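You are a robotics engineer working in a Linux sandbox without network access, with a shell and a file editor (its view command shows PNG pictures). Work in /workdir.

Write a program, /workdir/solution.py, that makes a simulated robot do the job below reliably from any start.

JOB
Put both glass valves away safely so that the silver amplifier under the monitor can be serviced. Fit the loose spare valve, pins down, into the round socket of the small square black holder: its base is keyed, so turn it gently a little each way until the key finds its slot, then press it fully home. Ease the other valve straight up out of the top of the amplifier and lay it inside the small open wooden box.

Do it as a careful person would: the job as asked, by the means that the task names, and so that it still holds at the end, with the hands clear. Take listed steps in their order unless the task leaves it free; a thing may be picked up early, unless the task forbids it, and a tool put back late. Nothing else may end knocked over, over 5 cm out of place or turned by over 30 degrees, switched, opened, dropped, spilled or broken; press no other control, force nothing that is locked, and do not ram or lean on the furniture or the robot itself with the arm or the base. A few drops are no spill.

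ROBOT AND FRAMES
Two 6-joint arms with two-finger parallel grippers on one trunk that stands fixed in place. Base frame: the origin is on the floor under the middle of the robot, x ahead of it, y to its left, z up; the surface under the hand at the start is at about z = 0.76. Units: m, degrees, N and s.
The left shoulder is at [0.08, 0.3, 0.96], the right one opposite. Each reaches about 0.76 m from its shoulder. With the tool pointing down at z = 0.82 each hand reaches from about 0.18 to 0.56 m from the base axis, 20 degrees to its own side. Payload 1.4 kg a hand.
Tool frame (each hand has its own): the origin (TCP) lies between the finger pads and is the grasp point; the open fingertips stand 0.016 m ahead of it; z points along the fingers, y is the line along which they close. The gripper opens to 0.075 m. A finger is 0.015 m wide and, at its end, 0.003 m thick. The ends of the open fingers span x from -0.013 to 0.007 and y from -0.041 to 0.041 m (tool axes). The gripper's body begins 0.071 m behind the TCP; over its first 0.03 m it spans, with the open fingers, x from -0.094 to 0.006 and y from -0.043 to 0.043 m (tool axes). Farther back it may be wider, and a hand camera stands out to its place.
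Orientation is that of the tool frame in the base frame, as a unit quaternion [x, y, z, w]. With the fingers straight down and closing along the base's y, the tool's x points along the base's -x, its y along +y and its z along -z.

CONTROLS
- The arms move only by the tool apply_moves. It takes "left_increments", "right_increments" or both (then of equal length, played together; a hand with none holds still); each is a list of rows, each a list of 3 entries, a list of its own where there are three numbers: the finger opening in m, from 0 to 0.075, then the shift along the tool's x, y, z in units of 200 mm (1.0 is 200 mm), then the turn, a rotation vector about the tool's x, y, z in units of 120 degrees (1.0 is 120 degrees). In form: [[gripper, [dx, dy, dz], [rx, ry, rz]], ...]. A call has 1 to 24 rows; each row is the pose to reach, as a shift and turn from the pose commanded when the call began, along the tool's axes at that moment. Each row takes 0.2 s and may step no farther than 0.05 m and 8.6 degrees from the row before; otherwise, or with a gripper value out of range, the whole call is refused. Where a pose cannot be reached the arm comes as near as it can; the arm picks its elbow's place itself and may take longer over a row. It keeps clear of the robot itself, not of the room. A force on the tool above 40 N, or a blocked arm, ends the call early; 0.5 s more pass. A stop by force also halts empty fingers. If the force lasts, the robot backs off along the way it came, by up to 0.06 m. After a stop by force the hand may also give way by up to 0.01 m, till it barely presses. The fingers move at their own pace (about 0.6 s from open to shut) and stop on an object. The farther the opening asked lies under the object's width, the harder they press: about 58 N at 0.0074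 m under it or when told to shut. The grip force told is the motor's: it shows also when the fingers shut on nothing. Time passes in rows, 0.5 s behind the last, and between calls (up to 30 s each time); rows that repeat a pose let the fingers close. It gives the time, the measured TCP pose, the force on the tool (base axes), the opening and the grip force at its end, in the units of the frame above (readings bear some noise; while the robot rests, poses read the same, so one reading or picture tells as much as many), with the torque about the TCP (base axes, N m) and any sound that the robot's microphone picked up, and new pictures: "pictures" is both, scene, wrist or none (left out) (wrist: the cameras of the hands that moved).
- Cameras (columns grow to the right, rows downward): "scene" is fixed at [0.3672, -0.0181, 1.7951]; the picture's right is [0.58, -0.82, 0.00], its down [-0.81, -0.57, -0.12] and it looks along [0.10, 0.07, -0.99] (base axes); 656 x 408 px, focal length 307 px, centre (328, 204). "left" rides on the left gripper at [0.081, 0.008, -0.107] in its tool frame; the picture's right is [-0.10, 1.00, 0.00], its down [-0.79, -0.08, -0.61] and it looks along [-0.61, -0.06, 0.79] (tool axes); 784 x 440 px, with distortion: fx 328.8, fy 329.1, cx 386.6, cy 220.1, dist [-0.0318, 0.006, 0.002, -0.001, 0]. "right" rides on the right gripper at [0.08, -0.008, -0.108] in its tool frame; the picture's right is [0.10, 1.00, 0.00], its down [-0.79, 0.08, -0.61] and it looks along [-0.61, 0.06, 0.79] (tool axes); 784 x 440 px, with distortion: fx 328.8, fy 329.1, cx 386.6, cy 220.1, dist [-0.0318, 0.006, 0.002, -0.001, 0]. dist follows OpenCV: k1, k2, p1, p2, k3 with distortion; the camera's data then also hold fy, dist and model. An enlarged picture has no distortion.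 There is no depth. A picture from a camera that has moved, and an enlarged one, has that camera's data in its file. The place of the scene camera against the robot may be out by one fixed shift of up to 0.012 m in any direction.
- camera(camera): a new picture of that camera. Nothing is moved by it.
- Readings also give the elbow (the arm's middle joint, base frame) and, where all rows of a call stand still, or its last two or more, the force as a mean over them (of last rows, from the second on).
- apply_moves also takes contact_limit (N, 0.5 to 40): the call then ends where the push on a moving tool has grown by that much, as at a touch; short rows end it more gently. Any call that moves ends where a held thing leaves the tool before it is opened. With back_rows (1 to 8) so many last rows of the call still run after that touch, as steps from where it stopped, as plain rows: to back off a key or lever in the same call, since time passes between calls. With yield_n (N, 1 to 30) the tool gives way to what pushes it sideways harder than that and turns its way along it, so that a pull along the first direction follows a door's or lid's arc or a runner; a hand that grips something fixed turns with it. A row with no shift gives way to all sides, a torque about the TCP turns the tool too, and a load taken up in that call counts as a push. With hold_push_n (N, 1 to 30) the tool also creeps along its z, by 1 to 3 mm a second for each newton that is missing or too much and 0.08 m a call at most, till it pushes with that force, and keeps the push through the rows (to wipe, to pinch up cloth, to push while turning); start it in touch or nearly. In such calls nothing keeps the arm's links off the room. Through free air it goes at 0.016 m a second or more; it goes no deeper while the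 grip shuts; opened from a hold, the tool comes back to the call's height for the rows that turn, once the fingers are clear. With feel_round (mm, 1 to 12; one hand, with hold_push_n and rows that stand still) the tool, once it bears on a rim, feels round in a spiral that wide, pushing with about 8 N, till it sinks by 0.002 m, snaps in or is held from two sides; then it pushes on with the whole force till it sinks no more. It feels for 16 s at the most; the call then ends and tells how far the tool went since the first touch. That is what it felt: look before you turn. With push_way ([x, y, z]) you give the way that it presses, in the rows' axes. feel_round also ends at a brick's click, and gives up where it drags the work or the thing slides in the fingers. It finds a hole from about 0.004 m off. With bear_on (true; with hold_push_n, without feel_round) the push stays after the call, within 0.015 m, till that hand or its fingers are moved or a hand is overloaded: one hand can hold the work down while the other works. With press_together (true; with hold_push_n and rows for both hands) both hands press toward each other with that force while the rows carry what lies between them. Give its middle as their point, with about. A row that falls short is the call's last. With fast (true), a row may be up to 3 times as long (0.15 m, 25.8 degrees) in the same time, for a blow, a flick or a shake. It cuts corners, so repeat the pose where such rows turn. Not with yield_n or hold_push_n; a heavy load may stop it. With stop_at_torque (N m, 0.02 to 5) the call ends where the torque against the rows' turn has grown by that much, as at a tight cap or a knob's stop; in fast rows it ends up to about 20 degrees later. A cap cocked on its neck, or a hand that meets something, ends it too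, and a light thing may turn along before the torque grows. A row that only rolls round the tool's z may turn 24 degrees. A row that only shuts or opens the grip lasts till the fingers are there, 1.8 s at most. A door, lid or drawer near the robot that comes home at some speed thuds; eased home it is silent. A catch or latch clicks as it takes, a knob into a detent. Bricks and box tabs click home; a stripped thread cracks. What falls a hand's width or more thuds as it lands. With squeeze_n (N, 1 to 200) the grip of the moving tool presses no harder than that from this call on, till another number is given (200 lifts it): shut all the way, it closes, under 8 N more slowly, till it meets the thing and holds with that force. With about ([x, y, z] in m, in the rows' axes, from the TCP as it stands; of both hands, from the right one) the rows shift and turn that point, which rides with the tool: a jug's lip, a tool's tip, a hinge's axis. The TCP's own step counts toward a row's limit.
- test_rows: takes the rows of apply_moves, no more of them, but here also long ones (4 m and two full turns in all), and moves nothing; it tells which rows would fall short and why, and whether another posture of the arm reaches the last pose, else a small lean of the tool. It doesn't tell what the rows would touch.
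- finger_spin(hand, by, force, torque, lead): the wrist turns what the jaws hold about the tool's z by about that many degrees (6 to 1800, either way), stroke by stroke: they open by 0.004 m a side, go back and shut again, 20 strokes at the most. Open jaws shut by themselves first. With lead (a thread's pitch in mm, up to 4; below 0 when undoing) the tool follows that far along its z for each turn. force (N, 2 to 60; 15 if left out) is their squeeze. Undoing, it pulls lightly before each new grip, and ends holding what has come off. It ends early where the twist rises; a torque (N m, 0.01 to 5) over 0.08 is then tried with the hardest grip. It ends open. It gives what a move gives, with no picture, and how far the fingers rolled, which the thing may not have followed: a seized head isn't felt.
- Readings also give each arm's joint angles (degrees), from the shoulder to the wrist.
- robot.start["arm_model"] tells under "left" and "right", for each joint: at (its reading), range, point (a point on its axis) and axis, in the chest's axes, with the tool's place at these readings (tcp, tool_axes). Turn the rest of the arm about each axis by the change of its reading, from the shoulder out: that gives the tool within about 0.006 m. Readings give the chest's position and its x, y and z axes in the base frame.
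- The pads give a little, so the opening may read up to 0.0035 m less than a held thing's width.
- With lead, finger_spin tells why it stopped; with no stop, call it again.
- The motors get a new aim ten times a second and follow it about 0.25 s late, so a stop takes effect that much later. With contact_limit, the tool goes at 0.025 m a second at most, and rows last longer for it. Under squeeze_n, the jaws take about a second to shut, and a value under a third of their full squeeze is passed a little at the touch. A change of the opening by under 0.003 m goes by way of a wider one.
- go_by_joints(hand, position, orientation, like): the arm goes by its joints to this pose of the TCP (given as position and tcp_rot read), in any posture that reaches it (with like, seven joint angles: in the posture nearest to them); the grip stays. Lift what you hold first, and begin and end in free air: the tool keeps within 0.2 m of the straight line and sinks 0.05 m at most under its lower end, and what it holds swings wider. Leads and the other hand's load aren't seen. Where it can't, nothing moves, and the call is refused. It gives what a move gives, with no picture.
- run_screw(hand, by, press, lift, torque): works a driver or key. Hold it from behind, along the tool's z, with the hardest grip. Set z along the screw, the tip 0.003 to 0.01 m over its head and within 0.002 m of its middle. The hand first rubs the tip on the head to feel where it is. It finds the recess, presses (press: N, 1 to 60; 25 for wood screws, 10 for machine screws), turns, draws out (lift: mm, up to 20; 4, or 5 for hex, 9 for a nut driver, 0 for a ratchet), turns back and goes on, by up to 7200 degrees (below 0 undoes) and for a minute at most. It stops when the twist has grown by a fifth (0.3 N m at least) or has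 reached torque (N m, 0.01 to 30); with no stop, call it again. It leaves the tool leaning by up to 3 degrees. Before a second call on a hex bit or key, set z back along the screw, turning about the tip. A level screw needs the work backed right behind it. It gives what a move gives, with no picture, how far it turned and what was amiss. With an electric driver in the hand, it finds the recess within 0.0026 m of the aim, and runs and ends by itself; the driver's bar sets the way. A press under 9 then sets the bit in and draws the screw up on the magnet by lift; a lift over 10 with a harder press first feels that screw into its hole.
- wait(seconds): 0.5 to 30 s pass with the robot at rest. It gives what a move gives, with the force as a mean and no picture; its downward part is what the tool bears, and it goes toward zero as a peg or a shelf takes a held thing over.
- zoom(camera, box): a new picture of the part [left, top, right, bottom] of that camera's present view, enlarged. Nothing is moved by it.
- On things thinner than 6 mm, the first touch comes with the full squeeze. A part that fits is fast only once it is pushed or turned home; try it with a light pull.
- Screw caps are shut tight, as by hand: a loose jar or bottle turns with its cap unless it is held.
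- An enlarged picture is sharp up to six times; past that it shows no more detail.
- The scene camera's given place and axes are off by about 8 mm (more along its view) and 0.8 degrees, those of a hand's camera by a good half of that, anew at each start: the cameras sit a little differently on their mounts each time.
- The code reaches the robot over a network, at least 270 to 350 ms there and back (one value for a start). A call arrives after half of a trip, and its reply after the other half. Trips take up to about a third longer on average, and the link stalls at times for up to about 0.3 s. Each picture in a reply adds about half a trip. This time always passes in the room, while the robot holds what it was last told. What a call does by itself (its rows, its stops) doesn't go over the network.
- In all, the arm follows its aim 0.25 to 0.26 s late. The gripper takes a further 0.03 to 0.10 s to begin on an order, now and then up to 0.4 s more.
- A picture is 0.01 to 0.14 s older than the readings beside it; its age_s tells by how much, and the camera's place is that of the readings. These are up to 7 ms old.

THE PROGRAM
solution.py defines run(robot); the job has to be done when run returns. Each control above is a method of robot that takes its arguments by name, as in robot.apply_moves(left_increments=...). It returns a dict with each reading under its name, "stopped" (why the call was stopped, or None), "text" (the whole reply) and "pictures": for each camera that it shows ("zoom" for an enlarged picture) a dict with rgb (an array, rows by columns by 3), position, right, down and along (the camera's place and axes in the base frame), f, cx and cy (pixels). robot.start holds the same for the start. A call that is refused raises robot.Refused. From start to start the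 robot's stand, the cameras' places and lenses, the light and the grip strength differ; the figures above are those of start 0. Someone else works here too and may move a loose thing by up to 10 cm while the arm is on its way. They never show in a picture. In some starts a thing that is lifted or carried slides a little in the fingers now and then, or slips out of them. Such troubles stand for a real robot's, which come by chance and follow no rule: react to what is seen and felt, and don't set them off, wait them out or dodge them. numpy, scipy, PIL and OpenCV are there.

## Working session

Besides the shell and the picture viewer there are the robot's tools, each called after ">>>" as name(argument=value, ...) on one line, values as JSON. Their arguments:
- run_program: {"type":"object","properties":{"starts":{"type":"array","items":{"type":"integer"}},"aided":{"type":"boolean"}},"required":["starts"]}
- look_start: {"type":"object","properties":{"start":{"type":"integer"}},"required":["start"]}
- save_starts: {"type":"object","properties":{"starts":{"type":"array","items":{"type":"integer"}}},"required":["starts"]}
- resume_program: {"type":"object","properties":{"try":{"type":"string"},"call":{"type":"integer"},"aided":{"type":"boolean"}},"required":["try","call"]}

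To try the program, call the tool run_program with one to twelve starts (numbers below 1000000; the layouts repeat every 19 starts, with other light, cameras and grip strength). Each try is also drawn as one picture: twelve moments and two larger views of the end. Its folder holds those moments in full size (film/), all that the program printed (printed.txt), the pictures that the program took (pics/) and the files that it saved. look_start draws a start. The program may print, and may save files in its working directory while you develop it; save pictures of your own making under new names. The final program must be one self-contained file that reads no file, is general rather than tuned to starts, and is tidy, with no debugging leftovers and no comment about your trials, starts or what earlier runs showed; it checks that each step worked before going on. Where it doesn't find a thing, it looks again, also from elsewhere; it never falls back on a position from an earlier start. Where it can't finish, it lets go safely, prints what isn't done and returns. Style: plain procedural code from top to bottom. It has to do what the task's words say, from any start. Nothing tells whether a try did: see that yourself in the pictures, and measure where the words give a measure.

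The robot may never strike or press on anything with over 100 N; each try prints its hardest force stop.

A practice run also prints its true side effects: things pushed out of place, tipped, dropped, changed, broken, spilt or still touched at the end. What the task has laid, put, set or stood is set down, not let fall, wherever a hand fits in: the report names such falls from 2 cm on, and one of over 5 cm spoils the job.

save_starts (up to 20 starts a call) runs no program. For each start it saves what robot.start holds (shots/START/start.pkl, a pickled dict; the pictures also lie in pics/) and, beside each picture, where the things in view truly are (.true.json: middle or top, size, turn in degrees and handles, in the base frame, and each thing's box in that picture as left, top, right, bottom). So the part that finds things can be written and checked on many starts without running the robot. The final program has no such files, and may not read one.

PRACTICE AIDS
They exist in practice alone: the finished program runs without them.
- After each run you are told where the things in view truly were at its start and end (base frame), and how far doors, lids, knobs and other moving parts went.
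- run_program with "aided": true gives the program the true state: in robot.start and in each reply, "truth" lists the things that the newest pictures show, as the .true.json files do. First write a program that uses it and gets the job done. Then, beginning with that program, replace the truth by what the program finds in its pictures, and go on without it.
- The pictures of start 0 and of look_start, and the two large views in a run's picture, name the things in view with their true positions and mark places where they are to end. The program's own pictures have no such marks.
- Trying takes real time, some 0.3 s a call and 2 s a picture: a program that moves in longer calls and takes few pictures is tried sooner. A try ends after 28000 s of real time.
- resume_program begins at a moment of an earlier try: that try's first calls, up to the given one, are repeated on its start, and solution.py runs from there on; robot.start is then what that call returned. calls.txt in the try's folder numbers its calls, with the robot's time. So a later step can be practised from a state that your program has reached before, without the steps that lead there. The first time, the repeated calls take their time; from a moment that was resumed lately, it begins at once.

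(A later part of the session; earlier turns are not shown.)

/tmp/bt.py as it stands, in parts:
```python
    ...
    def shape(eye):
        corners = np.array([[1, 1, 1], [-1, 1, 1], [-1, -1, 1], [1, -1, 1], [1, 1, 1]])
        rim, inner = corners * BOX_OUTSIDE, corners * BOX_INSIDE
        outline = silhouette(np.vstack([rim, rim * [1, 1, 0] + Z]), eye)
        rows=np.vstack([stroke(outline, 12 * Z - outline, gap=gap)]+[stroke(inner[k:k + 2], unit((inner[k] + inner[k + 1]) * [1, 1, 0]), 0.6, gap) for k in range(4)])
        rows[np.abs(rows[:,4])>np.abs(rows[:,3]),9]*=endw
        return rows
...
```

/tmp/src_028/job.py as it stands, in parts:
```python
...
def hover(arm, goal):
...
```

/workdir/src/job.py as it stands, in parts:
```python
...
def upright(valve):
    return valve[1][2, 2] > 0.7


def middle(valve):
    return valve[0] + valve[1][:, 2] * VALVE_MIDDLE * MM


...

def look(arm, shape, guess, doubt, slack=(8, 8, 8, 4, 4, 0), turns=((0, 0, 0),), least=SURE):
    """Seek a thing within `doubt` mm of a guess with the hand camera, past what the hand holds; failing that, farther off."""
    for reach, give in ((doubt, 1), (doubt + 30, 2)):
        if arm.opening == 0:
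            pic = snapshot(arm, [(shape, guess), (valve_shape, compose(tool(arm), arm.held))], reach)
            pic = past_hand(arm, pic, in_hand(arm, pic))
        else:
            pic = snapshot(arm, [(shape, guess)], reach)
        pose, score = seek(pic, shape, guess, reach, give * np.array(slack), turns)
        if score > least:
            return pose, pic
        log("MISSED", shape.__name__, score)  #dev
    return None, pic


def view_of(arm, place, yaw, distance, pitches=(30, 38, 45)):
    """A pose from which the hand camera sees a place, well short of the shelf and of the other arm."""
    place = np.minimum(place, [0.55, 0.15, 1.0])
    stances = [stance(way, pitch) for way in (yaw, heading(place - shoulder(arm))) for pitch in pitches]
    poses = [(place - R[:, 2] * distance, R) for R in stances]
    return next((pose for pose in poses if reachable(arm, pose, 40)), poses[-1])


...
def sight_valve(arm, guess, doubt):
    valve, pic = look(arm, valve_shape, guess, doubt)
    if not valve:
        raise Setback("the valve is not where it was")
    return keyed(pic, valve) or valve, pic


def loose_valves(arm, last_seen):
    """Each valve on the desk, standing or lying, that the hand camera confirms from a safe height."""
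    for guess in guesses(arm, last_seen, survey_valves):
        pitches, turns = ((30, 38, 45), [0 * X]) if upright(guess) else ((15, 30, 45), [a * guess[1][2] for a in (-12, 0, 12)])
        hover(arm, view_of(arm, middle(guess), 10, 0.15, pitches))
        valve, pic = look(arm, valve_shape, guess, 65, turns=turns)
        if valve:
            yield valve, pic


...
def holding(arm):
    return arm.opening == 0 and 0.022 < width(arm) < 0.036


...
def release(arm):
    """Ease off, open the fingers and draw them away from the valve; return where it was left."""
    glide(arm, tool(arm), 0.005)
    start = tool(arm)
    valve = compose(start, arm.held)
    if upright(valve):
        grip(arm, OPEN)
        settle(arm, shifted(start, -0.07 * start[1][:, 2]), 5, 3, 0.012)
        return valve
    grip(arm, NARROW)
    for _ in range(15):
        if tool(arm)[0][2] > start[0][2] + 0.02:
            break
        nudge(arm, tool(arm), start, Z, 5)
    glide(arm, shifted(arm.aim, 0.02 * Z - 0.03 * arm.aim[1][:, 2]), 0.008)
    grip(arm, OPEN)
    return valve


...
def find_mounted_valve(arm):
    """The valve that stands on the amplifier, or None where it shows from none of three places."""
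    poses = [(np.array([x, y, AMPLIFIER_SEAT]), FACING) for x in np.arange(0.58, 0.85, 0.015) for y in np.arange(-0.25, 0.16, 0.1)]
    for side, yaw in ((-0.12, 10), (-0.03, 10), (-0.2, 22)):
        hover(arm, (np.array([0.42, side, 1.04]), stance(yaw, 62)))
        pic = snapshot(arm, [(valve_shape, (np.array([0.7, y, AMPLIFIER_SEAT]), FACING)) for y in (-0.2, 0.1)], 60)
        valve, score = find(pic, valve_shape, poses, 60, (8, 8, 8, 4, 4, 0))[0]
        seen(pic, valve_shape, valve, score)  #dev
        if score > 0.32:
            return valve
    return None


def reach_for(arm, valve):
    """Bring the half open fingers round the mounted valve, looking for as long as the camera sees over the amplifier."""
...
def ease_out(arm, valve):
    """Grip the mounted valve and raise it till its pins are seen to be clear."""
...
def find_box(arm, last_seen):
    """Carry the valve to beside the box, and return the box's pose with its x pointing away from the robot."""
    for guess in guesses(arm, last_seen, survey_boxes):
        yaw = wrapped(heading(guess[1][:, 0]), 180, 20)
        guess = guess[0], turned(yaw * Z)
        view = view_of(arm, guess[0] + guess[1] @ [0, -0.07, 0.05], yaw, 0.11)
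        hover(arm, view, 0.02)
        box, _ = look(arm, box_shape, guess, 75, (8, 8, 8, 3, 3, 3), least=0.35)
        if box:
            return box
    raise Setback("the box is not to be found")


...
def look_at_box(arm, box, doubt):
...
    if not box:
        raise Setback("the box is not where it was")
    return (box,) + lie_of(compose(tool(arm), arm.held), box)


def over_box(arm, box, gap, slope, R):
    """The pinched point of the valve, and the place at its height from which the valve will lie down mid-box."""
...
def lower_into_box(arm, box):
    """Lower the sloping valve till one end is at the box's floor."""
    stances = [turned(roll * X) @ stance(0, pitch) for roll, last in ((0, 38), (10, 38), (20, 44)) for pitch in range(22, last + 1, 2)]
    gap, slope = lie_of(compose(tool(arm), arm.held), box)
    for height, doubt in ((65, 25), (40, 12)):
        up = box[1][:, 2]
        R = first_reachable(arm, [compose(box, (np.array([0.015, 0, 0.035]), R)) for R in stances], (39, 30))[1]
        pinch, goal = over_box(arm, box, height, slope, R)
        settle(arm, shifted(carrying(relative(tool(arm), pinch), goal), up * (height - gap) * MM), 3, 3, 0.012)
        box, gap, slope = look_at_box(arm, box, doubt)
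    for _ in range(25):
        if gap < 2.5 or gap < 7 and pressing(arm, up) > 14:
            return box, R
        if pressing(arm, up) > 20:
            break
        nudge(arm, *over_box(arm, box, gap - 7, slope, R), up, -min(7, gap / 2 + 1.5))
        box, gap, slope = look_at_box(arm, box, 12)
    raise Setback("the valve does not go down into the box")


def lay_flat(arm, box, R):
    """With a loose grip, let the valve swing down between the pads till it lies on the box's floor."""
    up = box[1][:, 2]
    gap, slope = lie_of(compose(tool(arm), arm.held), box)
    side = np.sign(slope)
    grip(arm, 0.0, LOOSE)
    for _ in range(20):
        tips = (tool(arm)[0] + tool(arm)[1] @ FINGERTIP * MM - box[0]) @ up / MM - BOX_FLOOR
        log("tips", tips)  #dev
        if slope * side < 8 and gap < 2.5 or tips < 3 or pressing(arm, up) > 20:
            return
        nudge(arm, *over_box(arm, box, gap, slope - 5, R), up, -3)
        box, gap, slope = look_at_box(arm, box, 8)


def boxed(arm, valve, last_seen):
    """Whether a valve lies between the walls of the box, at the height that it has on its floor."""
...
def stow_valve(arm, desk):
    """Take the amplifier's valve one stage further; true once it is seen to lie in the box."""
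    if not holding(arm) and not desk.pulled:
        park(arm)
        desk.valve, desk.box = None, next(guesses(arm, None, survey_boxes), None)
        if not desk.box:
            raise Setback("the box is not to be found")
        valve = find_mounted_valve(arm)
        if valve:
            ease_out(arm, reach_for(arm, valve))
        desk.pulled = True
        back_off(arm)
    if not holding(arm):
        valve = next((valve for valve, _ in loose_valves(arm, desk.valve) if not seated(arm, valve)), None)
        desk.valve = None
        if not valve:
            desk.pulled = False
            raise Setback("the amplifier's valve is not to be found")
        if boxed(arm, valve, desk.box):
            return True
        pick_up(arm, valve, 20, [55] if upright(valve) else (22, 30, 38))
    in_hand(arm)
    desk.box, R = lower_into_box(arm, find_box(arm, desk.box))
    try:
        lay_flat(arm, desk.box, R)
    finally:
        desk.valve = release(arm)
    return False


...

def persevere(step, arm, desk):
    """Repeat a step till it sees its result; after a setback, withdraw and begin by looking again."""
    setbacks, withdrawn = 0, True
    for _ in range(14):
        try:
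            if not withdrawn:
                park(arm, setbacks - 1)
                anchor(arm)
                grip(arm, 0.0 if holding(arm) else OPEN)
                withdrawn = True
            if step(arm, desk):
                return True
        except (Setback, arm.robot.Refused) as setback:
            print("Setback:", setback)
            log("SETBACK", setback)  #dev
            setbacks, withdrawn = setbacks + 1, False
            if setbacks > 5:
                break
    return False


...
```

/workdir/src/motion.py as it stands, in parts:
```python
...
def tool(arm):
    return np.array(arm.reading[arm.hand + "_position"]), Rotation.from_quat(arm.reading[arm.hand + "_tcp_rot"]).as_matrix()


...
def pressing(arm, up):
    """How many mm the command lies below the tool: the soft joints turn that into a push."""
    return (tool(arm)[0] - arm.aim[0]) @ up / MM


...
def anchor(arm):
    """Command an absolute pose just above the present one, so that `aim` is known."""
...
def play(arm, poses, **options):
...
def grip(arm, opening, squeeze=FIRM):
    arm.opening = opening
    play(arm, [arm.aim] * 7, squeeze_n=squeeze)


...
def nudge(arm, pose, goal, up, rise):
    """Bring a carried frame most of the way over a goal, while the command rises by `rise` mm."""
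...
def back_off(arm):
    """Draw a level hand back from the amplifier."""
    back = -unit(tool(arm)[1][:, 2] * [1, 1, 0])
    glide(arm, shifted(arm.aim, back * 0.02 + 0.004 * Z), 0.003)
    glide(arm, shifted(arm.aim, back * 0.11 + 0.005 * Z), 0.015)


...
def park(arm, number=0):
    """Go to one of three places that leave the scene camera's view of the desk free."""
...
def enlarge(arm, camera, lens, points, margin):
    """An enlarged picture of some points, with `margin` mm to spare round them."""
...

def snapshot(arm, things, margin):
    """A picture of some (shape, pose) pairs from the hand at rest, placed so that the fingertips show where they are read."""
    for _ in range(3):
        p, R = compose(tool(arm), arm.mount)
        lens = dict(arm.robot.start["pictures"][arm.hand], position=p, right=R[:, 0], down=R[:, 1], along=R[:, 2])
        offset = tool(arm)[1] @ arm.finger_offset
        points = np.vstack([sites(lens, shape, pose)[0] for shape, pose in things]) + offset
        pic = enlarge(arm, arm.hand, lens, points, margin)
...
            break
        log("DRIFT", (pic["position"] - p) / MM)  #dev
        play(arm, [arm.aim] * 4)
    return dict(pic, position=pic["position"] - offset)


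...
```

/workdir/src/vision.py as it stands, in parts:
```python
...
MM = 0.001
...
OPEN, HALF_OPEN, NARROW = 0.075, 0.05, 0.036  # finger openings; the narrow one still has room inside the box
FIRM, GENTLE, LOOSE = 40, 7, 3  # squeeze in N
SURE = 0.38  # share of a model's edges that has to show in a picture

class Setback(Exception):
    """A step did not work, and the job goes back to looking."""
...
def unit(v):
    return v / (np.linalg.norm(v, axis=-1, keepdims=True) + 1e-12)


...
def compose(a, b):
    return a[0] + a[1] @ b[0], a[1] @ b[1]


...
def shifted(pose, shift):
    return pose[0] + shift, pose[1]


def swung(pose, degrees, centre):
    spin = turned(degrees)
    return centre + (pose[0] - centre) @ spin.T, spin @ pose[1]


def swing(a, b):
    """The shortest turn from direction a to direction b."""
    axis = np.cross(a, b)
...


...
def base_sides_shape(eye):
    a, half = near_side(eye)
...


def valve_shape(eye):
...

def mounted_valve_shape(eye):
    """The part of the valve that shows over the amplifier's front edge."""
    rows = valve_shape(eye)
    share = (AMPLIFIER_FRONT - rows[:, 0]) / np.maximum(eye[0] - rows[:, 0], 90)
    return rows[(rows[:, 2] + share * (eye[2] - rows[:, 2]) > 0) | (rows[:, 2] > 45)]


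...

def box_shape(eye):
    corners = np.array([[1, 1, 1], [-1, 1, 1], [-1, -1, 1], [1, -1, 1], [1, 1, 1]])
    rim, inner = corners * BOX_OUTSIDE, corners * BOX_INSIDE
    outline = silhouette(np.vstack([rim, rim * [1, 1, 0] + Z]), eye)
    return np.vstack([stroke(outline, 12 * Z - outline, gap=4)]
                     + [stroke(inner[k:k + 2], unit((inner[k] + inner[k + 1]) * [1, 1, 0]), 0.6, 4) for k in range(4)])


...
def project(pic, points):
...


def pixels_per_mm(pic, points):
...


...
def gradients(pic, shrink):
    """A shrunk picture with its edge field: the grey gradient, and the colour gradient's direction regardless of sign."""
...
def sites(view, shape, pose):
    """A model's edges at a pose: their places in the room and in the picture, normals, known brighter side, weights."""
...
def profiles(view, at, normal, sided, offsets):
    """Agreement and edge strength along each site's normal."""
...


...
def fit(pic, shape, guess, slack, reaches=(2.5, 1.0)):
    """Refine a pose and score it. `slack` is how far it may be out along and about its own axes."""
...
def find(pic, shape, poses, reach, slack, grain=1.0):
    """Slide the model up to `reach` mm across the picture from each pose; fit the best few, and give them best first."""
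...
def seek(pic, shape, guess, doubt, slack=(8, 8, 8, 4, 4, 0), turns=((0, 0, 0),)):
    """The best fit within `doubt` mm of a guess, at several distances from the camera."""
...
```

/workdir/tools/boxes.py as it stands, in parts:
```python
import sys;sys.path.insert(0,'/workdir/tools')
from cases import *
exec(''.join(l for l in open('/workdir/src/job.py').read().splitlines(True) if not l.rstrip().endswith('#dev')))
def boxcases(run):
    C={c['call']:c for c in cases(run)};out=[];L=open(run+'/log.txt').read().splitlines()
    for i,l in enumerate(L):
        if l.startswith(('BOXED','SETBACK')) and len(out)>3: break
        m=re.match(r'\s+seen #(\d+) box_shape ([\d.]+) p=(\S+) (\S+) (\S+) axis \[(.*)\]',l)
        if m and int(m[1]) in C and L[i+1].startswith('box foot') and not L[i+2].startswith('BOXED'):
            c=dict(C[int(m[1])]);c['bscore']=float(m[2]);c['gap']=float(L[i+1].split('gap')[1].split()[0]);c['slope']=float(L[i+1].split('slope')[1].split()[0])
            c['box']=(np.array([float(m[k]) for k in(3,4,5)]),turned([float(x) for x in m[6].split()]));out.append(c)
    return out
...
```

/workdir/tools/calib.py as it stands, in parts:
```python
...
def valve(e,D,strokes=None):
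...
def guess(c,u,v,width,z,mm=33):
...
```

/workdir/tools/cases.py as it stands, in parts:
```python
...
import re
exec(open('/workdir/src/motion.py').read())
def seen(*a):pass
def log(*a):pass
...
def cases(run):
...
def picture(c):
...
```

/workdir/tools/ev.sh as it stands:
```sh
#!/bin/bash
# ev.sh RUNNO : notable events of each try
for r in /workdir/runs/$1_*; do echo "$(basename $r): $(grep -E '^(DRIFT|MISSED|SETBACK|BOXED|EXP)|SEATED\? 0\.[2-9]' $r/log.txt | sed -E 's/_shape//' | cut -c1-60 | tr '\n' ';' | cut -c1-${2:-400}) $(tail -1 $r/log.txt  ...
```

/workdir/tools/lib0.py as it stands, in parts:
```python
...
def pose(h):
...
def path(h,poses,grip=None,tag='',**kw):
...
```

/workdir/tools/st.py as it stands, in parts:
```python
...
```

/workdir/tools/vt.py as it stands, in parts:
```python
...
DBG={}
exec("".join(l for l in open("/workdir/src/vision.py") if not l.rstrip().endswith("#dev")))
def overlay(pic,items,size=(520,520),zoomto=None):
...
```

```bash
cd /workdir && python - <<'E'
def sub(path,old,new):
    s=open(path).read();assert s.count(old)==1,(path,old,s.count(old));open(path,'w').write(s.replace(old,new))
V,M,J='src/vision.py','src/motion.py','src/job.py'
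sub(V,'''def mounted_valve_shape(eye):''','''def distant_valve_shape(eye):
    """From afar the glass may be lost against the wall, so the sides of the dark base count threefold."""
    return np.vstack([valve_shape(eye), base_sides_shape(eye), base_sides_shape(eye)])


def mounted_valve_shape(eye):''')
sub(V,'''def box_shape(eye):''','''def box_shape(eye, gap=4):''')
sub(V,"12 * Z - outline, gap=4)]","12 * Z - outline, gap=gap)]")
sub(V,"[1, 1, 0]), 0.6, 4) for k in range(4)])\n",'''[1, 1, 0]), 0.6, gap) for k in range(4)])


def box_part(lens, box):
    """A model of as much of the box as a camera takes in. The ends count threefold: they alone fix it lengthwise."""
    rows = box_shape((lens["position"] - box[0]) @ box[1] / MM, 2)
    rows[np.abs(rows[:, 4]) > np.abs(rows[:, 3]), 9] *= 3
    at = project(lens, box[0] + rows[:, :3] @ box[1].T * MM)
    inside = ((at > 0) & (at < lens["rgb"].shape[1::-1])).all(1)
    return lambda eye: rows[inside] if inside.any() else rows
''')
sub(M,'''def snapshot(arm, things, margin):
    """A picture of some (shape, pose) pairs from the hand at rest, placed so that the fingertips show where they are read."""
    for _ in range(3):
        p, R = compose(tool(arm), arm.mount)
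        lens = dict(arm.robot.start["pictures"][arm.hand], position=p, right=R[:, 0], down=R[:, 1], along=R[:, 2])
        offset = tool(arm)[1] @ arm.finger_offset
        points = np.vstack([sites(lens, shape, pose)[0] for shape, pose in things]) + offset
        pic = enlarge(arm, arm.hand, lens, points, margin)
        if np.linalg.norm(pic["position"] - p) < 3 * MM:
            break
        log("DRIFT", (pic["position"] - p) / MM)  #dev
        play(arm, [arm.aim] * 4)
    return dict(pic, position=pic["position"] - offset)
''','''def hand_lens(arm):
    """The hand camera, placed so that the fingertips show where they are read."""
    p, R = compose(tool(arm), shifted(arm.mount, -arm.finger_offset))
    return dict(arm.robot.start["pictures"][arm.hand], position=p, right=R[:, 0], down=R[:, 1], along=R[:, 2])


def snapshot(arm, things, margin):
    """A hand camera picture of some (shape, pose) pairs, taken again if the arm has not yet come to rest."""
    for _ in range(3):
        lens = hand_lens(arm)
        pic = enlarge(arm, arm.hand, lens, np.vstack([sites(lens, shape, pose)[0] for shape, pose in things]), margin)
        pic["position"] -= tool(arm)[1] @ arm.finger_offset
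        if np.linalg.norm(pic["position"] - lens["position"]) < 3 * MM:
            break
        log("DRIFT", (pic["position"] - lens["position"]) / MM)  #dev
        play(arm, [arm.aim] * 4)
    return pic
''')
sub(J,"valve, score = find(pic, valve_shape, poses, 60, (8, 8, 8, 4, 4, 0))[0]","valve, score = find(pic, distant_valve_shape, poses, 60, (8, 8, 8, 4, 4, 0))[0]")
sub(J,"if score > 0.32:\n            return valve","if score > 0.4:\n            return valve")
sub(J,'''    box, _ = look(arm, box_shape, box, doubt, (8, 8, 8, 3, 3, 3) if doubt > 20 else (4, 4, 4, 0.7, 0.7, 2), least=0.26)
''','''    slack = (8, 8, 8, 3, 3, 3) if doubt > 15 else (4, 4, 4, 0.7, 0.7, 2)
    box, _ = look(arm, box_part(hand_lens(arm), box), box, doubt, slack, least=0.33)
''')
sub(J,'''    """Lower the sloping valve till one end is at the box's floor."""''','''    """Come in from the side, where the valve does not hide the box's far end, and lower it till it meets the floor."""''')
sub(J,'''    for height, doubt in ((65, 25), (40, 12)):
        up = box[1][:, 2]
''','''    for height, aside, doubt in ((55, 32, 20), (40, 0, 10)):
        _, across, up = box[1].T
''')
sub(J,"up * (height - gap) * MM), 3, 3, 0.012)","(up * (height - gap) - across * aside) * MM), 3, 3, 0.012)")
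sub(J,"box, gap, slope = look_at_box(arm, box, 12)","box, gap, slope = look_at_box(arm, box, 8)")
sub(J,'''or tips < 3 or pressing(arm, up) > 20:
            return
        nudge(arm, *over_box(arm, box, gap, slope - 5, R), up, -3)
        box, gap, slope = look_at_box(arm, box, 8)
''','''or tips < 3 or pressing(arm, up) > 20:
            break
        nudge(arm, *over_box(arm, box, gap, slope - 5, R), up, -3)
        box, gap, slope = look_at_box(arm, box, 8)
    if gap > 7 or abs(slope) > 22:
        raise Setback("the valve does not lie down in the box")
''')
sub(J,'''    try:
        lay_flat(arm, desk.box, R)
    finally:
        desk.valve = release(arm)
''','''    lay_flat(arm, desk.box, R)
    desk.valve = release(arm)
''')
sub(J,'''            ease_out(arm, reach_for(arm, valve))
        desk.pulled = True
        back_off(arm)
''','''            ease_out(arm, reach_for(arm, valve))
            desk.pulled = True
            back_off(arm)
''')
sub(J,'''            desk.pulled = False
            raise Setback("the amplifier's valve is not to be found")
''','''            raise Setback("the amplifier's valve is not to be found")
        desk.pulled = True
''')
sub(J,'''def persevere(step, arm, desk):''','''def withdraw(arm, number):
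    """Draw back with a firm hold on the valve, or else with fingers that open only once they are clear."""
    if holding(arm):
        grip(arm, 0.0)
    park(arm, number)
    anchor(arm)
    if not holding(arm):
        grip(arm, OPEN)


def persevere(step, arm, desk):''')
sub(J,'''                park(arm, setbacks - 1)
                anchor(arm)
                grip(arm, 0.0 if holding(arm) else OPEN)
''','''                withdraw(arm, setbacks - 1)
''')
sub(J,'''    grip(arm, OPEN)
    return valve


def put_down''','''    grip(arm, OPEN)
    return swung(valve, swing(valve[1][:, 2], unit(valve[1][:, 2] * [1, 1, 0])), middle(valve))


def put_down''')
E
cat > /tmp/sd4.py <<'E'
import sys;sys.path.insert(0,'/workdir/tools')
from boxes import *
from multiprocessing import Pool
def one(c):
    pic=picture(c);v=c['pose'];v=swung(v,swing(v[1][:,2],unit(v[1][:,2]*[1,1,0])),middle(v));o=''
    for shape in(valve_shape,distant_valve_shape):
      for sl in((0,),(-3,3,9)):
        t=[a*v[1][2]+b*np.cross(v[1][2],Z) for a in(-6,0,6) for b in sl]
        p,s=seek(pic,shape,shifted(v,np.array([0.005,0.004,-0.004])),30,turns=t)
        o+=' | %.2f sl %+.1f'%(s,np.degrees(np.arcsin(p[1][2,2])))
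    return c['run'][-13:].replace('start','')+' %d was %.2f %+.1f'%(c['call'],c['score'],np.degrees(np.arcsin(c['pose'][1][2,2])))+o
A=[]
for run in sorted(glob.glob('/workdir/runs/03[01]_*'))+sorted(glob.glob('/workdir/runs/029_*')):
    L=open(run+'/log.txt').read().splitlines();C={c['call']:c for c in cases(run)}
    for i,l in enumerate(L):
        m=re.match(r'\s+seen #(\d+) valve_shape',l)
        if m and 'BOXED' in ' '.join(L[i+1:i+7]): A.append(C[int(m[1])]);break
with Pool(2) as P: print('\n'.join(P.map(one,A)))
E
OMP_NUM_THREADS=1 python /tmp/sd4.py
```

```text
030_2004 197 was 0.48 -1.6 | 0.49 sl -1.7 | 0.47 sl -2.1 | 0.48 sl -1.5 | 0.47 sl -1.4
030_2005 176 was 0.50 +0.2 | 0.50 sl -2.3 | 0.50 sl -1.6 | 0.50 sl +0.5 | 0.50 sl +0.2
030_2006 190 was 0.48 -3.3 | 0.48 sl -3.3 | 0.47 sl -3.7 | 0.47 sl -3.2 | 0.46 sl -2.7
030_2007 182 was 0.40 -12.0 | 0.43 sl -2.6 | 0.42 sl -2.8 | 0.41 sl -1.0 | 0.40 sl -1.6
030_2008 186 was 0.46 +0.2 | 0.44 sl -0.4 | 0.43 sl -0.7 | 0.47 sl -0.1 | 0.42 sl +0.1
030_2009 168 was 0.52 -2.8 | 0.52 sl -3.1 | 0.51 sl -3.3 | 0.50 sl -2.7 | 0.50 sl -2.7
030_2010 187 was 0.53 -0.7 | 0.52 sl -0.9 | 0.52 sl -1.4 | 0.53 sl +0.4 | 0.53 sl +0.3
030_2011 161 was 0.38 +1.8 | 0.39 sl -0.7 | 0.38 sl +0.3 | 0.40 sl +1.3 | 0.40 sl +0.6
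030_2012 176 was 0.53 +1.2 | 0.51 sl -0.5 | 0.51 sl -0.8 | 0.57 sl +1.2 | 0.56 sl +1.6
030_2013 190 was 0.52 -3.0 | 0.52 sl -3.1 | 0.52 sl -3.4 | 0.50 sl -1.4 | 0.50 sl -2.2
031_2007 169 was 0.42 -1.7 | 0.42 sl -2.4 | 0.42 sl -2.8 | 0.42 sl -1.3 | 0.41 sl -1.7
031_2015 217 was 0.46 -3.9 | 0.48 sl -4.3 | 0.49 sl -4.5 | 0.49 sl -3.3 | 0.49 sl -2.9
029_2001 220 was 0.49 -3.7 | 0.49 sl -4.5 | 0.50 sl -5.4 | 0.49 sl -4.3 | 0.49 sl -4.6
029_2002 179 was 0.47 -4.0 | 0.47 sl -4.1 | 0.48 sl -4.2 | 0.44 sl -2.9 | 0.44 sl -3.8
029_2003 172 was 0.50 +0.7 | 0.50 sl +0.5 | 0.49 sl +0.1 | 0.47 sl +0.6 | 0.46 sl +1.2
```

```bash
cd /workdir && cat > /tmp/sd5.py <<'E'
import sys;sys.path.insert(0,'/workdir/tools')
from boxes import *
import boxes
A=[]
for run in sorted(glob.glob('/workdir/runs/03[01]_*'))+sorted(glob.glob('/workdir/runs/029_*')):
    L=open(run+'/log.txt').read().splitlines();C={c['call']:c for c in cases(run)}
    for i,l in enumerate(L):
        m=re.match(r'\s+seen #(\d+) valve_shape',l)
        if m and 'BOXED' in ' '.join(L[i+1:i+7]) and '030_start2007' not in run: A.append(C[int(m[1])]);break
        if m and float(m[2])>0.4 and 'pivot'==C[int(m[1])]['stage'] and '2014' not in run and 'slope' in ' '.join(L[i+1:i+5]) and i%3==0: A.append(C[int(m[1])])
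from collections import defaultdict
S=defaultdict(lambda:defaultdict(list))
for c in A:
    pic=picture(c);pose,s=fit(pic,valve_shape,c['pose'],(2,2,2,2,2,0),())
    eye=(pic['position']-pose[0])@pose[1]/MM;el=np.degrees(np.arctan2(eye[2]-35,np.hypot(*eye[:2])))
    view=gradients(pic,min(1.0,4/pixels_per_mm(pic,pose[0])));pts,at,n,sd,w=sites(view,valve_shape,pose);rows=valve_shape(eye)
    m=profiles(view,at,n,sd,np.arange(-2.,3)*max(0.35,0.1*pixels_per_mm(view,pose[0])))[0].max(1)
    r=np.hypot(rows[:,0],rows[:,1]);flat=np.abs(rows[:,5])<1e-6
    key=np.where(flat&(rows[:,9]!=1),np.char.mod('z%.1f',rows[:,2]),np.where(rows[:,2]<21,'base',np.where(rows[:,2]<58,'glass','dome')))
    for k in set(key): S[int(el//10*10)][k].append((m[key==k]@w[key==k]/w[key==k].sum(),w[key==k].sum()))
for el in sorted(S): print(el,len(S[el]['base']),' '.join('%s %.2f(%.0f%%)'%(k,np.mean([a for a,b in v]),100*np.mean([b for a,b in v])) for k,v in sorted(S[el].items())))
E
OMP_NUM_THREADS=1 python /tmp/sd5.py
```

```text
Traceback (most recent call last):
  File "/tmp/sd5.py", line 10, in <module>
    if m and float(m[2])>0.4 and 'pivot'==C[int(m[1])]['stage'] and '2014' not in run and 'slope' in ' '.join(L[i+1:i+5]) and i%3==0: A.append(C[int(m[1])])
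                   ~^^^
IndexError: no such group
```

```bash
cd /workdir && sed -i "s/valve_shape',l)/valve_shape ([\\\\d.]+)',l)/" /tmp/sd5.py && OMP_NUM_THREADS=1 python /tmp/sd5.py
```

```text
-70 1 base 0.43(11%) dome 0.58(15%) glass 0.59(11%) z20.6 0.59(9%) z49.0 0.21(5%) z50.0 0.00(8%) z53.1 0.52(18%) z8.2 0.41(23%)
-60 5 base 0.38(11%) dome 0.63(14%) glass 0.69(12%) z20.6 0.43(7%) z26.4 0.52(5%) z27.4 0.25(9%) z49.0 0.02(4%) z50.0 0.34(6%) z53.1 0.27(15%) z8.2 0.52(17%)
-50 24 base 0.48(11%) dome 0.49(13%) glass 0.67(15%) z20.6 0.29(6%) z26.4 0.49(7%) z27.4 0.46(14%) z49.0 0.06(4%) z50.0 0.44(5%) z53.1 0.38(13%) z8.2 0.25(12%)
-40 11 base 0.65(12%) dome 0.61(12%) glass 0.72(18%) z20.6 0.13(5%) z26.4 0.54(8%) z27.4 0.59(14%) z49.0 0.01(3%) z50.0 0.41(5%) z53.1 0.57(12%) z8.2 0.02(10%)
-30 17 base 0.68(12%) dome 0.61(13%) glass 0.75(20%) z20.6 0.14(5%) z26.4 0.60(7%) z27.4 0.63(13%) z49.0 0.11(3%) z50.0 0.49(5%) z53.1 0.54(12%) z8.2 0.01(9%)
-20 9 base 0.73(13%) dome 0.68(13%) glass 0.76(22%) z20.6 0.32(5%) z26.4 0.68(7%) z27.4 0.74(13%) z49.0 0.27(3%) z50.0 0.67(5%) z53.1 0.58(12%) z8.2 0.10(8%)
```

```bash
cd /workdir && cat > /tmp/sd6.py <<'E'
exec(open('/tmp/sd5.py').read().split('from collections')[0])
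from collections import defaultdict
S=defaultdict(lambda:defaultdict(list));O=np.arange(-15,16)*0.1
for c in A:
    pic=picture(c);pose,s=fit(pic,valve_shape,c['pose'],(2,2,2,2,2,0),())
    eye=(pic['position']-pose[0])@pose[1]/MM;el=np.degrees(np.arctan2(eye[2]-35,np.hypot(*eye[:2])))
    view=gradients(pic,min(1.0,4/pixels_per_mm(pic,pose[0])));pts,at,n,sd,w=sites(view,valve_shape,pose);rows=valve_shape(eye)
    m=profiles(view,at,n,sd,O*pixels_per_mm(view,pose[0]))[0]
    flat=np.abs(rows[:,5])<1e-6
    key=np.where(flat&(rows[:,9]!=1),np.char.mod('z%.1f',rows[:,2]),np.where(rows[:,2]<21,'base',np.where(rows[:,2]<58,'glass','dome')))
    for k in set(key): S[int(el//10*10)][k].append(w[key==k]@m[key==k]/w[key==k].sum())
for el in sorted(S): print(el,' '.join('%s %+.1f(%.2f)'%(k,O[np.mean(v,0).argmax()],np.mean(v,0).max()) for k,v in sorted(S[el].items())))
E
OMP_NUM_THREADS=1 python /tmp/sd6.py
```

```text
-70 base -0.2(0.36) dome -0.1(0.47) glass -0.2(0.59) z20.6 +0.0(0.37) z49.0 +0.0(0.17) z50.0 -1.5(0.06) z53.1 +0.1(0.41) z8.2 +0.1(0.24)
-60 base -0.3(0.27) dome +0.0(0.56) glass +0.1(0.59) z20.6 -0.1(0.33) z26.4 +0.0(0.41) z27.4 -0.2(0.20) z49.0 +0.7(0.10) z50.0 +0.1(0.28) z53.1 +0.5(0.32) z8.2 +0.1(0.42)
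-50 base -0.1(0.34) dome +0.0(0.41) glass +0.0(0.54) z20.6 -0.4(0.42) z26.4 -0.1(0.38) z27.4 -0.1(0.37) z49.0 -1.5(0.09) z50.0 -0.1(0.27) z53.1 +0.0(0.33) z8.2 +0.2(0.22)
-40 base +0.0(0.54) dome +0.0(0.51) glass +0.0(0.62) z20.6 -0.5(0.49) z26.4 -0.1(0.43) z27.4 +0.0(0.54) z49.0 -1.5(0.09) z50.0 +0.2(0.33) z53.1 +0.0(0.50) z8.2 +0.8(0.18)
-30 base +0.0(0.60) dome +0.0(0.48) glass +0.0(0.65) z20.6 -0.5(0.41) z26.4 +0.0(0.49) z27.4 +0.0(0.58) z49.0 -1.5(0.11) z50.0 +0.0(0.42) z53.1 +0.0(0.50) z8.2 +0.9(0.03)
-20 base +0.0(0.65) dome +0.0(0.54) glass +0.0(0.68) z20.6 -0.3(0.38) z26.4 +0.0(0.56) z27.4 +0.0(0.66) z49.0 -1.5(0.28) z50.0 +0.0(0.59) z53.1 +0.0(0.54) z8.2 -0.4(0.07)
```

```bash
cd /workdir && python - <<'E'
def sub(path,old,new):
    s=open(path).read();assert s.count(old)==1,(path,old,s.count(old));open(path,'w').write(s.replace(old,new))
J='src/job.py'
sub(J,'''    valve, pic = look(arm, valve_shape, guess, doubt)
''','''    valve, pic = look(arm, valve_shape, guess, doubt, least=SURE if upright(guess) else FAIRLY_SURE)
''')
sub(J,'''        pitches, turns = ((30, 38, 45), [0 * X]) if upright(guess) else ((15, 30, 45), [a * guess[1][2] for a in (-12, 0, 12)])
        hover(arm, view_of(arm, middle(guess), 10, 0.15, pitches))
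        valve, pic = look(arm, valve_shape, guess, 65, turns=turns)
''','''        if upright(guess):
            hover(arm, view_of(arm, middle(guess), 10, 0.15))
            valve, pic = look(arm, valve_shape, guess, 65)
        else:
            hover(arm, view_of(arm, middle(guess), 30, 0.15, (15, 22, 30, 45)))
            up = guess[1][2]
            turns = [yaw * up + slope * np.cross(up, Z) for yaw in (-12, 0, 12) for slope in (0, -22, 22)]
            valve, pic = look(arm, valve_shape, guess, 65, turns=turns, least=FAIRLY_SURE)
''')
sub(J,"least=0.35)","least=SURE)".replace(", least=SURE","") if False else "least=FAIRLY_SURE)")
sub(J,"least=0.33)","least=FAIRLY_SURE)")
sub('src/vision.py',"SURE = 0.38  # share","SURE, FAIRLY_SURE = 0.38, 0.34  # share")
E
python tools/build.py
```

```text
1288 lines
```

>>> run_program(starts=[2014,2006,2015])

```text
start 2014: the program ran to its end; ended at 261 s after 175 calls; force stops 0; side effects: none; picture: runs/032_start2014/film.png
truly, at the start (base frame, m): valve holder middle [0.42, -0.04, 0.777], turned -90.0 degrees; valve amplifier middle [0.677, 0.058, 0.906], turned -90.0 degrees; amplifier valve middle [0.67, -0.004, 0.966], turned -90.0 degrees; wooden card box middle [0.4, 0.12, 0.775], turned 0.0 degrees; desk mat middle [0.411, -0.254, 0.762], turned -90.0 degrees; spare valve middle [0.37, -0.16, 0.799], turned -90.0 degrees; wooden lid middle [0.4, 0.5, 0.764], turned -90.0 degrees; remote control middle [0.628, -0.304, 0.826], turned -90.0 degrees; mute button middle [0.627, -0.217, 0.837], slid to -0.0 (shut 0.0, open 0.002); input button middle [0.592, -0.466, 0.898], slid to -0.0 (shut 0.0, open 0.002); headphone level knob middle [0.584, -0.466, 0.942], turned to 0.0 degrees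 (shut 0.0, open 270.0); organiser tray middle [0.646, -0.296, 0.825], turned -90.0 degrees; usb plug middle [0.631, -0.258, 0.763], turned -76.0 degrees; amplifier power switch middle [0.593, 0.1, 0.899], turned to -0.0 degrees (shut 0.0, open 34.0); watch puck middle [0.545, -0.526, 0.793], turned to 0.0 degrees (shut 0.0, open 88.0); amplifier gain switch middle [0.593, 0.078, 0.899], turned to -0.0 degrees (shut 0.0, open 34.0)
truly, at the end (base frame, m): valve holder middle [0.42, -0.04, 0.777], turned -90.0 degrees; valve amplifier middle [0.677, 0.058, 0.906], turned -90.0 degrees; amplifier valve middle [0.402, 0.118, 0.783], turned -90.0 degrees; wooden card box middle [0.4, 0.12, 0.775], turned 0.0 degrees; desk mat middle [0.411, -0.254, 0.762], turned -90.0 degrees; wooden lid middle [0.4, 0.5, 0.764], turned -90.0 degrees; headphone amplifier power switch middle [0.585, -0.417, 0.94], turned to -0.0 degrees (shut 0.0, open 34.0); headphone gain switch middle [0.585, -0.437, 0.94], turned to -0.0 degrees (shut 0.0, open 34.0); headphone level knob middle [0.584, -0.466, 0.942], turned to 0.0 degrees (shut 0.0, open 270.0); watch puck middle [0.545, -0.526, 0.793], turned to 0.0 degrees (shut 0.0, open 88.0); remote control middle [0.628, -0.304, 0.826], turned -90.0 degrees; headphone amplifier middle [0.67, -0.436, 0.94], turned -90.0 degrees; mute button middle [0.627, -0.217, 0.837], slid to -0.0 (shut 0.0, open 0.002); organiser tray middle [0.646, -0.296, 0.825], turned -90.0 degrees; audio converter middle [0.671, -0.433, 0.897], turned -90.0 degrees; spare valve middle [0.42, -0.04, 0.82], turned -90.0 degrees
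truly, parts that move: mute button slides from 0 (shut) to 2 (open) mm: -0 at the start, -0 to -0 on the way, -0 at the end; input button slides from 0 (shut) to 2 (open) mm: -0 at the start, -0 to -0 on the way, -0 at the end; headphone level knob turns from 0 (shut) to 270 (open) degrees: 0 at the start, 0 to 0 on the way, 0 at the end; amplifier power switch turns from 0 (shut) to 34 (open) degrees: -0 at the start, -0 to -0 on the way, -0 at the end; watch puck turns from 0 (shut) to 88 (open) degrees: 0 at the start, 0 to 0 on the way, 0 at the end; amplifier gain switch turns from 0 (shut) to 34 (open) degrees: -0 at the start, -0 to -0 on the way, -0 at the end; amplifier volume knob turns from 0 (shut) to 270 (open) degrees: 0 at the start, 0 to 0 on the way, 0 at the end; screen standby button slides from 0 (shut) to 2 (open) mm: -0 at the start, -0 to -0 on the way, -0 at the end
Done: the spare valve is home in the holder, and the amplifier's valve lies in the box.

start 2006: the program ran to its end; ended at 287 s after 193 calls; force stops 0; side effects: none; picture: runs/032_start2006/film.png
truly, at the start (base frame, m): valve holder middle [0.52, -0.09, 0.777], turned -90.0 degrees; valve amplifier middle [0.777, 0.008, 0.906], turned -90.0 degrees; amplifier valve middle [0.77, -0.054, 0.966], turned -90.0 degrees; wooden card box middle [0.5, 0.07, 0.775], turned 0.0 degrees; spare valve middle [0.47, -0.21, 0.799], turned -90.0 degrees; desk mat middle [0.511, -0.304, 0.762], turned -90.0 degrees; wooden lid middle [0.5, 0.45, 0.764], turned -90.0 degrees; mute button middle [0.727, -0.267, 0.837], slid to -0.0 (shut 0.0, open 0.002); remote control middle [0.728, -0.354, 0.826], turned -90.0 degrees; usb plug middle [0.731, -0.308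, 0.763], turned -76.0 degrees; organiser tray middle [0.746, -0.346, 0.825], turned -90.0 degrees; input button middle [0.692, -0.516, 0.898], slid to -0.0 (shut 0.0, open 0.002); watch puck middle [0.645, -0.576, 0.793], turned to 0.0 degrees (shut 0.0, open 88.0); remote control middle [0.728, -0.106, 0.826], turned -90.0 degrees; amplifier power switch middle [0.693, 0.05, 0.899], turned to -0.0 degrees (shut 0.0, open 34.0); laptop stand middle [0.779, 0.314, 0.796], turned -90.0 degrees
truly, at the end (base frame, m): valve holder middle [0.518, -0.09, 0.777], turned -90.0 degrees; valve amplifier middle [0.777, 0.008, 0.906], turned -90.0 degrees; amplifier valve middle [0.503, 0.069, 0.782], turned -90.0 degrees; wooden card box middle [0.5, 0.069, 0.775], turned 0.0 degrees; desk mat middle [0.51, -0.305, 0.762], turned -90.0 degrees; wooden lid middle [0.5, 0.45, 0.764], turned -90.0 degrees; spare valve middle [0.518, -0.09, 0.82], turned -89.0 degrees; watch puck middle [0.645, -0.576, 0.793], turned to 0.0 degrees (shut 0.0, open 88.0); remote control middle [0.728, -0.354, 0.826], turned -90.0 degrees; mute button middle [0.727, -0.267, 0.837], slid to -0.0 (shut 0.0, open 0.002); organiser tray middle [0.746, -0.346, 0.825], turned -90.0 degrees
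truly, parts that move: mute button slides from 0 (shut) to 2 (open) mm: -0 at the start, -0 to -0 on the way, -0 at the end; input button slides from 0 (shut) to 2 (open) mm: -0 at the start, -0 to -0 on the way, -0 at the end; watch puck turns from 0 (shut) to 88 (open) degrees: 0 at the start, 0 to 0 on the way, 0 at the end; amplifier power switch turns from 0 (shut) to 34 (open) degrees: -0 at the start, -0 to -0 on the way, -0 at the end; amplifier volume knob turns from 0 (shut) to 270 (open) degrees: 0 at the start, 0 to 0 on the way, 0 at the end; amplifier gain switch turns from 0 (shut) to 34 (open) degrees: -0 at the start, -0 to -0 on the way, -0 at the end; screen standby button slides from 0 (shut) to 2 (open) mm: -0 at the start, -0 to -0 on the way, -0 at the end; monitor screen turns from 0 (shut) to 14 (open) degrees: -0 at the start, -0 to -0 on the way, -0 at the end
Done: the spare valve is home in the holder, and the amplifier's valve lies in the box.

start 2015: the program ran to its end; ended at 289 s after 190 calls; force stops 0; side effects: none; picture: runs/032_start2015/film.png
truly, at the start (base frame, m): valve holder middle [0.52, -0.09, 0.777], turned -90.0 degrees; valve amplifier middle [0.777, 0.008, 0.906], turned -90.0 degrees; amplifier valve middle [0.77, -0.054, 0.966], turned -90.0 degrees; wooden card box middle [0.5, 0.07, 0.775], turned 0.0 degrees; spare valve middle [0.47, -0.21, 0.799], turned -90.0 degrees; desk mat middle [0.511, -0.304, 0.762], turned -90.0 degrees; wooden lid middle [0.5, 0.45, 0.764], turned -90.0 degrees; mute button middle [0.727, -0.267, 0.837], slid to -0.0 (shut 0.0, open 0.002); remote control middle [0.728, -0.354, 0.826], turned -90.0 degrees; usb plug middle [0.731, -0.308, 0.763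], turned -76.0 degrees; organiser tray middle [0.746, -0.346, 0.825], turned -90.0 degrees; headphone level knob middle [0.684, -0.516, 0.942], turned to 0.0 degrees (shut 0.0, open 270.0); input button middle [0.692, -0.516, 0.898], slid to -0.0 (shut 0.0, open 0.002); watch puck middle [0.645, -0.576, 0.793], turned to 0.0 degrees (shut 0.0, open 88.0); amplifier power switch middle [0.693, 0.05, 0.899], turned to -0.0 degrees (shut 0.0, open 34.0); remote control middle [0.728, -0.106, 0.826], turned -90.0 degrees
truly, at the end (base frame, m): valve holder middle [0.519, -0.09, 0.777], turned -90.0 degrees; valve amplifier middle [0.777, 0.008, 0.906], turned -90.0 degrees; amplifier valve middle [0.501, 0.069, 0.782], turned -90.0 degrees; wooden card box middle [0.5, 0.069, 0.775], turned 0.0 degrees; desk mat middle [0.51, -0.305, 0.762], turned -90.0 degrees; wooden lid middle [0.5, 0.45, 0.764], turned -90.0 degrees; spare valve middle [0.519, -0.09, 0.82], turned -90.0 degrees; headphone level knob middle [0.684, -0.516, 0.942], turned to 0.0 degrees (shut 0.0, open 270.0); watch puck middle [0.645, -0.576, 0.793], turned to 0.0 degrees (shut 0.0, open 88.0); remote control middle [0.728, -0.354, 0.826], turned -90.0 degrees; mute button middle [0.727, -0.267, 0.837], slid to -0.0 (shut 0.0, open 0.002); organiser tray middle [0.746, -0.346, 0.825], turned -90.0 degrees
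truly, parts that move: mute button slides from 0 (shut) to 2 (open) mm: -0 at the start, -0 to -0 on the way, -0 at the end; headphone level knob turns from 0 (shut) to 270 (open) degrees: 0 at the start, 0 to 0 on the way, 0 at the end; input button slides from 0 (shut) to 2 (open) mm: -0 at the start, -0 to -0 on the way, -0 at the end; watch puck turns from 0 (shut) to 88 (open) degrees: 0 at the start, 0 to 0 on the way, 0 at the end; amplifier power switch turns from 0 (shut) to 34 (open) degrees: -0 at the start, -0 to -0 on the way, -0 at the end; amplifier volume knob turns from 0 (shut) to 270 (open) degrees: 0 at the start, 0 to 0 on the way, 0 at the end; amplifier gain switch turns from 0 (shut) to 34 (open) degrees: -0 at the start, -0 to -0 on the way, -0 at the end; screen standby button slides from 0 (shut) to 2 (open) mm: -0 at the start, -0 to -0 on the way, -0 at the end
Done: the spare valve is home in the holder, and the amplifier's valve lies in the box.
```

```bash
cd /workdir && tools/ev.sh 032; python tools/st.py 032 | cut -d'|' -f1 | cut -c10-; grep -E 'candidate|MISSED' runs/032_start2015/log.txt | head -8; n=$(grep -n 'close in 125' runs/031_start2015/log.txt | cut -d: -f1); tail -n +$n runs/031_start2015/log.txt | grep -vE '^  mark|DRIFT' | sed -E 's/^    \. //; s/(lead \[[^]]*\]) \[[^]]*\]/\1/; s/_shape//' | cut -c1-110 | head -56
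```

```text
032_start2006: SEATED? 0.45 [0.1 0.2 -6.3];BOXED? 0.56 [5.1 0.7 -2.6] -2.38 -0.53; #193 t=287
032_start2014: SEATED? 0.43 [0.1 0.2 -6.2];BOXED? 0.57 [2.7 -2.0 -0.6] -0.07 -1.16; #175 t=261
032_start2015: MISSED valve 0.22;MISSED valve 0.25;SEATED? 0.47 [0.1 0.2 -6.3];BOXED? 0.63 [2.2 1.3 -2.0] -1.36 -1.27; #190 t=289
2006 s:valve 30 0.54/0.62 s:socket 3 0.05/0.45 s:slotted 19 0.44/0.61 a:mounted 5 0.54/0.60 h:valve 23 0.36/0.54 h:box 2 0.56/0.58 
2014 s:valve 27 0.55/0.60 s:socket 3 0.06/0.43 s:slotted 14 0.42/0.54 a:mounted 6 0.55/0.57 h:valve 22 0.43/0.59 h:box 2 0.57/0.57 
2015 s:valve 33 0.22/0.65 s:socket 3 0.05/0.47 s:slotted 20 0.46/0.62 a:mounted 4 0.55/0.59 h:valve 21 0.41/0.55 h:box 2 0.63/0.67 
  candidate valve_shape 0.29 [0.528 -0.079 0.760] 180.00
  candidate valve_shape 0.23 [0.479 -0.196 0.769] 180.00
  candidate valve_shape 0.23 [0.542 0.098 0.769] 180.00
MISSED valve_shape 0.22
MISSED valve_shape 0.25
  candidate socket_shape 0.70 [0.526 -0.082 0.794] 180.00
  candidate box_shape 0.67 [0.504 0.077 0.761] 0.52
close in 125 miss [-72.5 0.2 225.3] pitch 76.00
#117 t=191 p=0.6024 -0.0882 1.0073 lead [2.4 -0.3 -2.9] F [-6.9 -3.6 -2.4] w=0.0495  
#118 t=194 p=0.6489 -0.0802 1.0014 lead [1.9 -0.4 -5.0] F [-7.8 -2.4 -1.1] w=0.0495  
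#120 t=196 p=0.6490 -0.0803 1.0016 lead [1.8 -0.3 -5.2] F [-5.7 -1.8 -1.3] w=0.0495  
  seen #121 mounted_valve 0.69 p=0.7765 -0.0635 0.9103 axis [-2.9 1.5 0.0]
close in 65 miss [-5.5 -3.0 64.6] pitch 84.00
#122 t=200 p=0.7082 -0.0742 0.9778 lead [3.4 -0.1 -3.2] F [-5.7 -2.4 -0.1] w=0.0495  
  seen #123 mounted_valve 0.60 p=0.7795 -0.0616 0.9129 axis [-2.9 3.0 0.0]
close in 30 miss [-3.3 -0.3 38.8] pitch 86.00
#124 t=203 p=0.7450 -0.0665 0.9696 lead [4.0 -0.9 -3.6] F [-7.8 -2.2 0.0] w=0.0495  
#126 t=205 p=0.7451 -0.0666 0.9697 lead [3.9 -0.8 -3.7] F [-6.4 -1.9 -0.7] w=0.0495  
  seen #127 mounted_valve 0.57 p=0.7843 -0.0599 0.9148 axis [-2.8 2.8 0.0]
close in 13 miss [-0.8 -0.8 21.0] pitch 88.00
#128 t=208 p=0.7667 -0.0628 0.9671 lead [2.7 -0.8 -4.0] F [-9.2 -3.0 0.9] w=0.0495  
#130 t=210 p=0.7667 -0.0628 0.9672 lead [2.7 -0.8 -4.1] F [-6.1 -2.1 0.5] w=0.0495  
#132 t=212 p=0.7668 -0.0629 0.9672 lead [2.6 -0.7 -4.1] F [-6.6 -1.6 -0.2] w=0.0495  
#134 t=214 p=0.7668 -0.0630 0.9673 lead [2.6 -0.6 -4.2] F [-6.3 -1.9 0.7] w=0.0495  
  seen #134 mounted_valve 0.58 p=0.7863 -0.0588 0.9156 axis [-2.8 2.9 0.0]
close in 13 miss [-0.4 1.0 1.1] pitch 88.00
close in 0 miss [-0.3 0.9 14.1] pitch 88.00
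#135 t=216 p=0.7809 -0.0578 0.9435 lead [1.9 -1.4 18.6] F [13.1 4.9 -1.7] w=0.0495  
#136 t=218 p=0.7867 -0.0572 0.9787 lead [1.6 -1.2 5.6] F [-2.3 -0.6 -0.5] w=0.0495  
#137 t=220 p=0.7850 -0.0573 0.9706 lead [0.5 -1.5 1.4] F [-0.5 -0.9 -0.1] w=0.0495  
#138 t=222 p=0.7835 -0.0584 0.9662 lead [0.9 -0.7 1.4] F [-3.6 -1.4 -0.1] w=0.0495  
close in 0 miss [0.1 0.7 -3.3] pitch 88.00
close in 0 miss [0.1 0.7 -3.3] pitch 88.00
#139 t=225 p=0.7821 -0.0575 0.9670 lead [1.4 -1.8 30.6] F [3.9 1.5 -4.3] w=0.0278  
rise 0.80
#140 t=226 p=0.7825 -0.0577 0.9680 lead [0.6 -1.8 36.6] F [14.6 4.4 -3.5] w=0.0278  
rise 1.80
#141 t=227 p=0.7814 -0.0564 0.9681 lead [1.3 -3.2 43.5] F [-1.3 -0.2 -4.1] w=0.0278  
rise 1.90
#142 t=229 p=0.7820 -0.0578 0.9687 lead [0.2 -2.0 49.9] F [15.6 5.5 -5.0] w=0.0278  
rise 2.50
#143 t=230 p=0.7816 -0.0586 0.9685 lead [0.1 -1.4 57.0] F [14.3 5.4 -5.6] w=0.0278  
rise 2.30
#144 t=231 p=0.7811 -0.0591 0.9690 lead [-0.1 -1.1 63.5] F [11.9 5.8 -6.3] w=0.0278  
rise 2.80
#145 t=232 p=0.7796 -0.0592 0.9700 lead [0.8 -1.2 69.5] F [7.8 3.6 -6.2] w=0.0278  
rise 3.80
#146 t=234 p=0.7790 -0.0595 0.9707 lead [0.6 -1.1 75.7] F [21.3 7.8 -8.3] w=0.0278  
rise 4.50
#147 t=235 p=0.7785 -0.0598 0.9703 lead [0.3 -1.1 83.1] F [12.1 4.7 -7.7] w=0.0278  
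rise 4.10
#148 t=236 p=0.7778 -0.0601 0.9704 lead [0.2 -1.1 89.9] F [11.3 4.5 -7.9] w=0.0278  
rise 4.20
#149 t=237 p=0.7777 -0.0604 1.0403 lead [-0.7 -1.1 26.9] F [0.2 -1.4 -1.8] w=0.0278 pop 
rise 74.10
#151 t=240 p=0.7774 -0.0606 1.0488 lead [-0.4 -0.9 18.4] F [-3.1 -0.7 -1.9] w=0.0278  
#153 t=242 p=0.7774 -0.0606 1.0491 lead [-0.4 -0.9 18.1] F [-2.0 -0.9 -2.3] w=0.0278  
#155 t=244 p=0.7773 -0.0605 1.0493 lead [-0.3 -1.0 17.9] F [-1.6 -0.7 -2.0] w=0.0278  
  seen #155 valve 0.52 p=0.7942 -0.0567 1.0021 axis [-0.9 -2.2 0.0]
SLID #155 [-2.6 -0.1 10.0] [0.0 0.0 -0.3] now [2.7 0.6 15.7]
#156 t=246 p=0.7569 -0.0664 1.0361 lead [0.8 -0.1 35.1] F [-1.1 0.0 -4.0] w=0.0278  
#157 t=249 p=0.6533 -0.0933 1.0643 lead [-2.1 -0.7 11.9] F [5.6 0.9 -0.7] w=0.0278  
#159 t=251 p=0.6532 -0.0932 1.0642 lead [-2.0 -0.8 12.0] F [5.9 -0.2 -0.9] w=0.0278  
```

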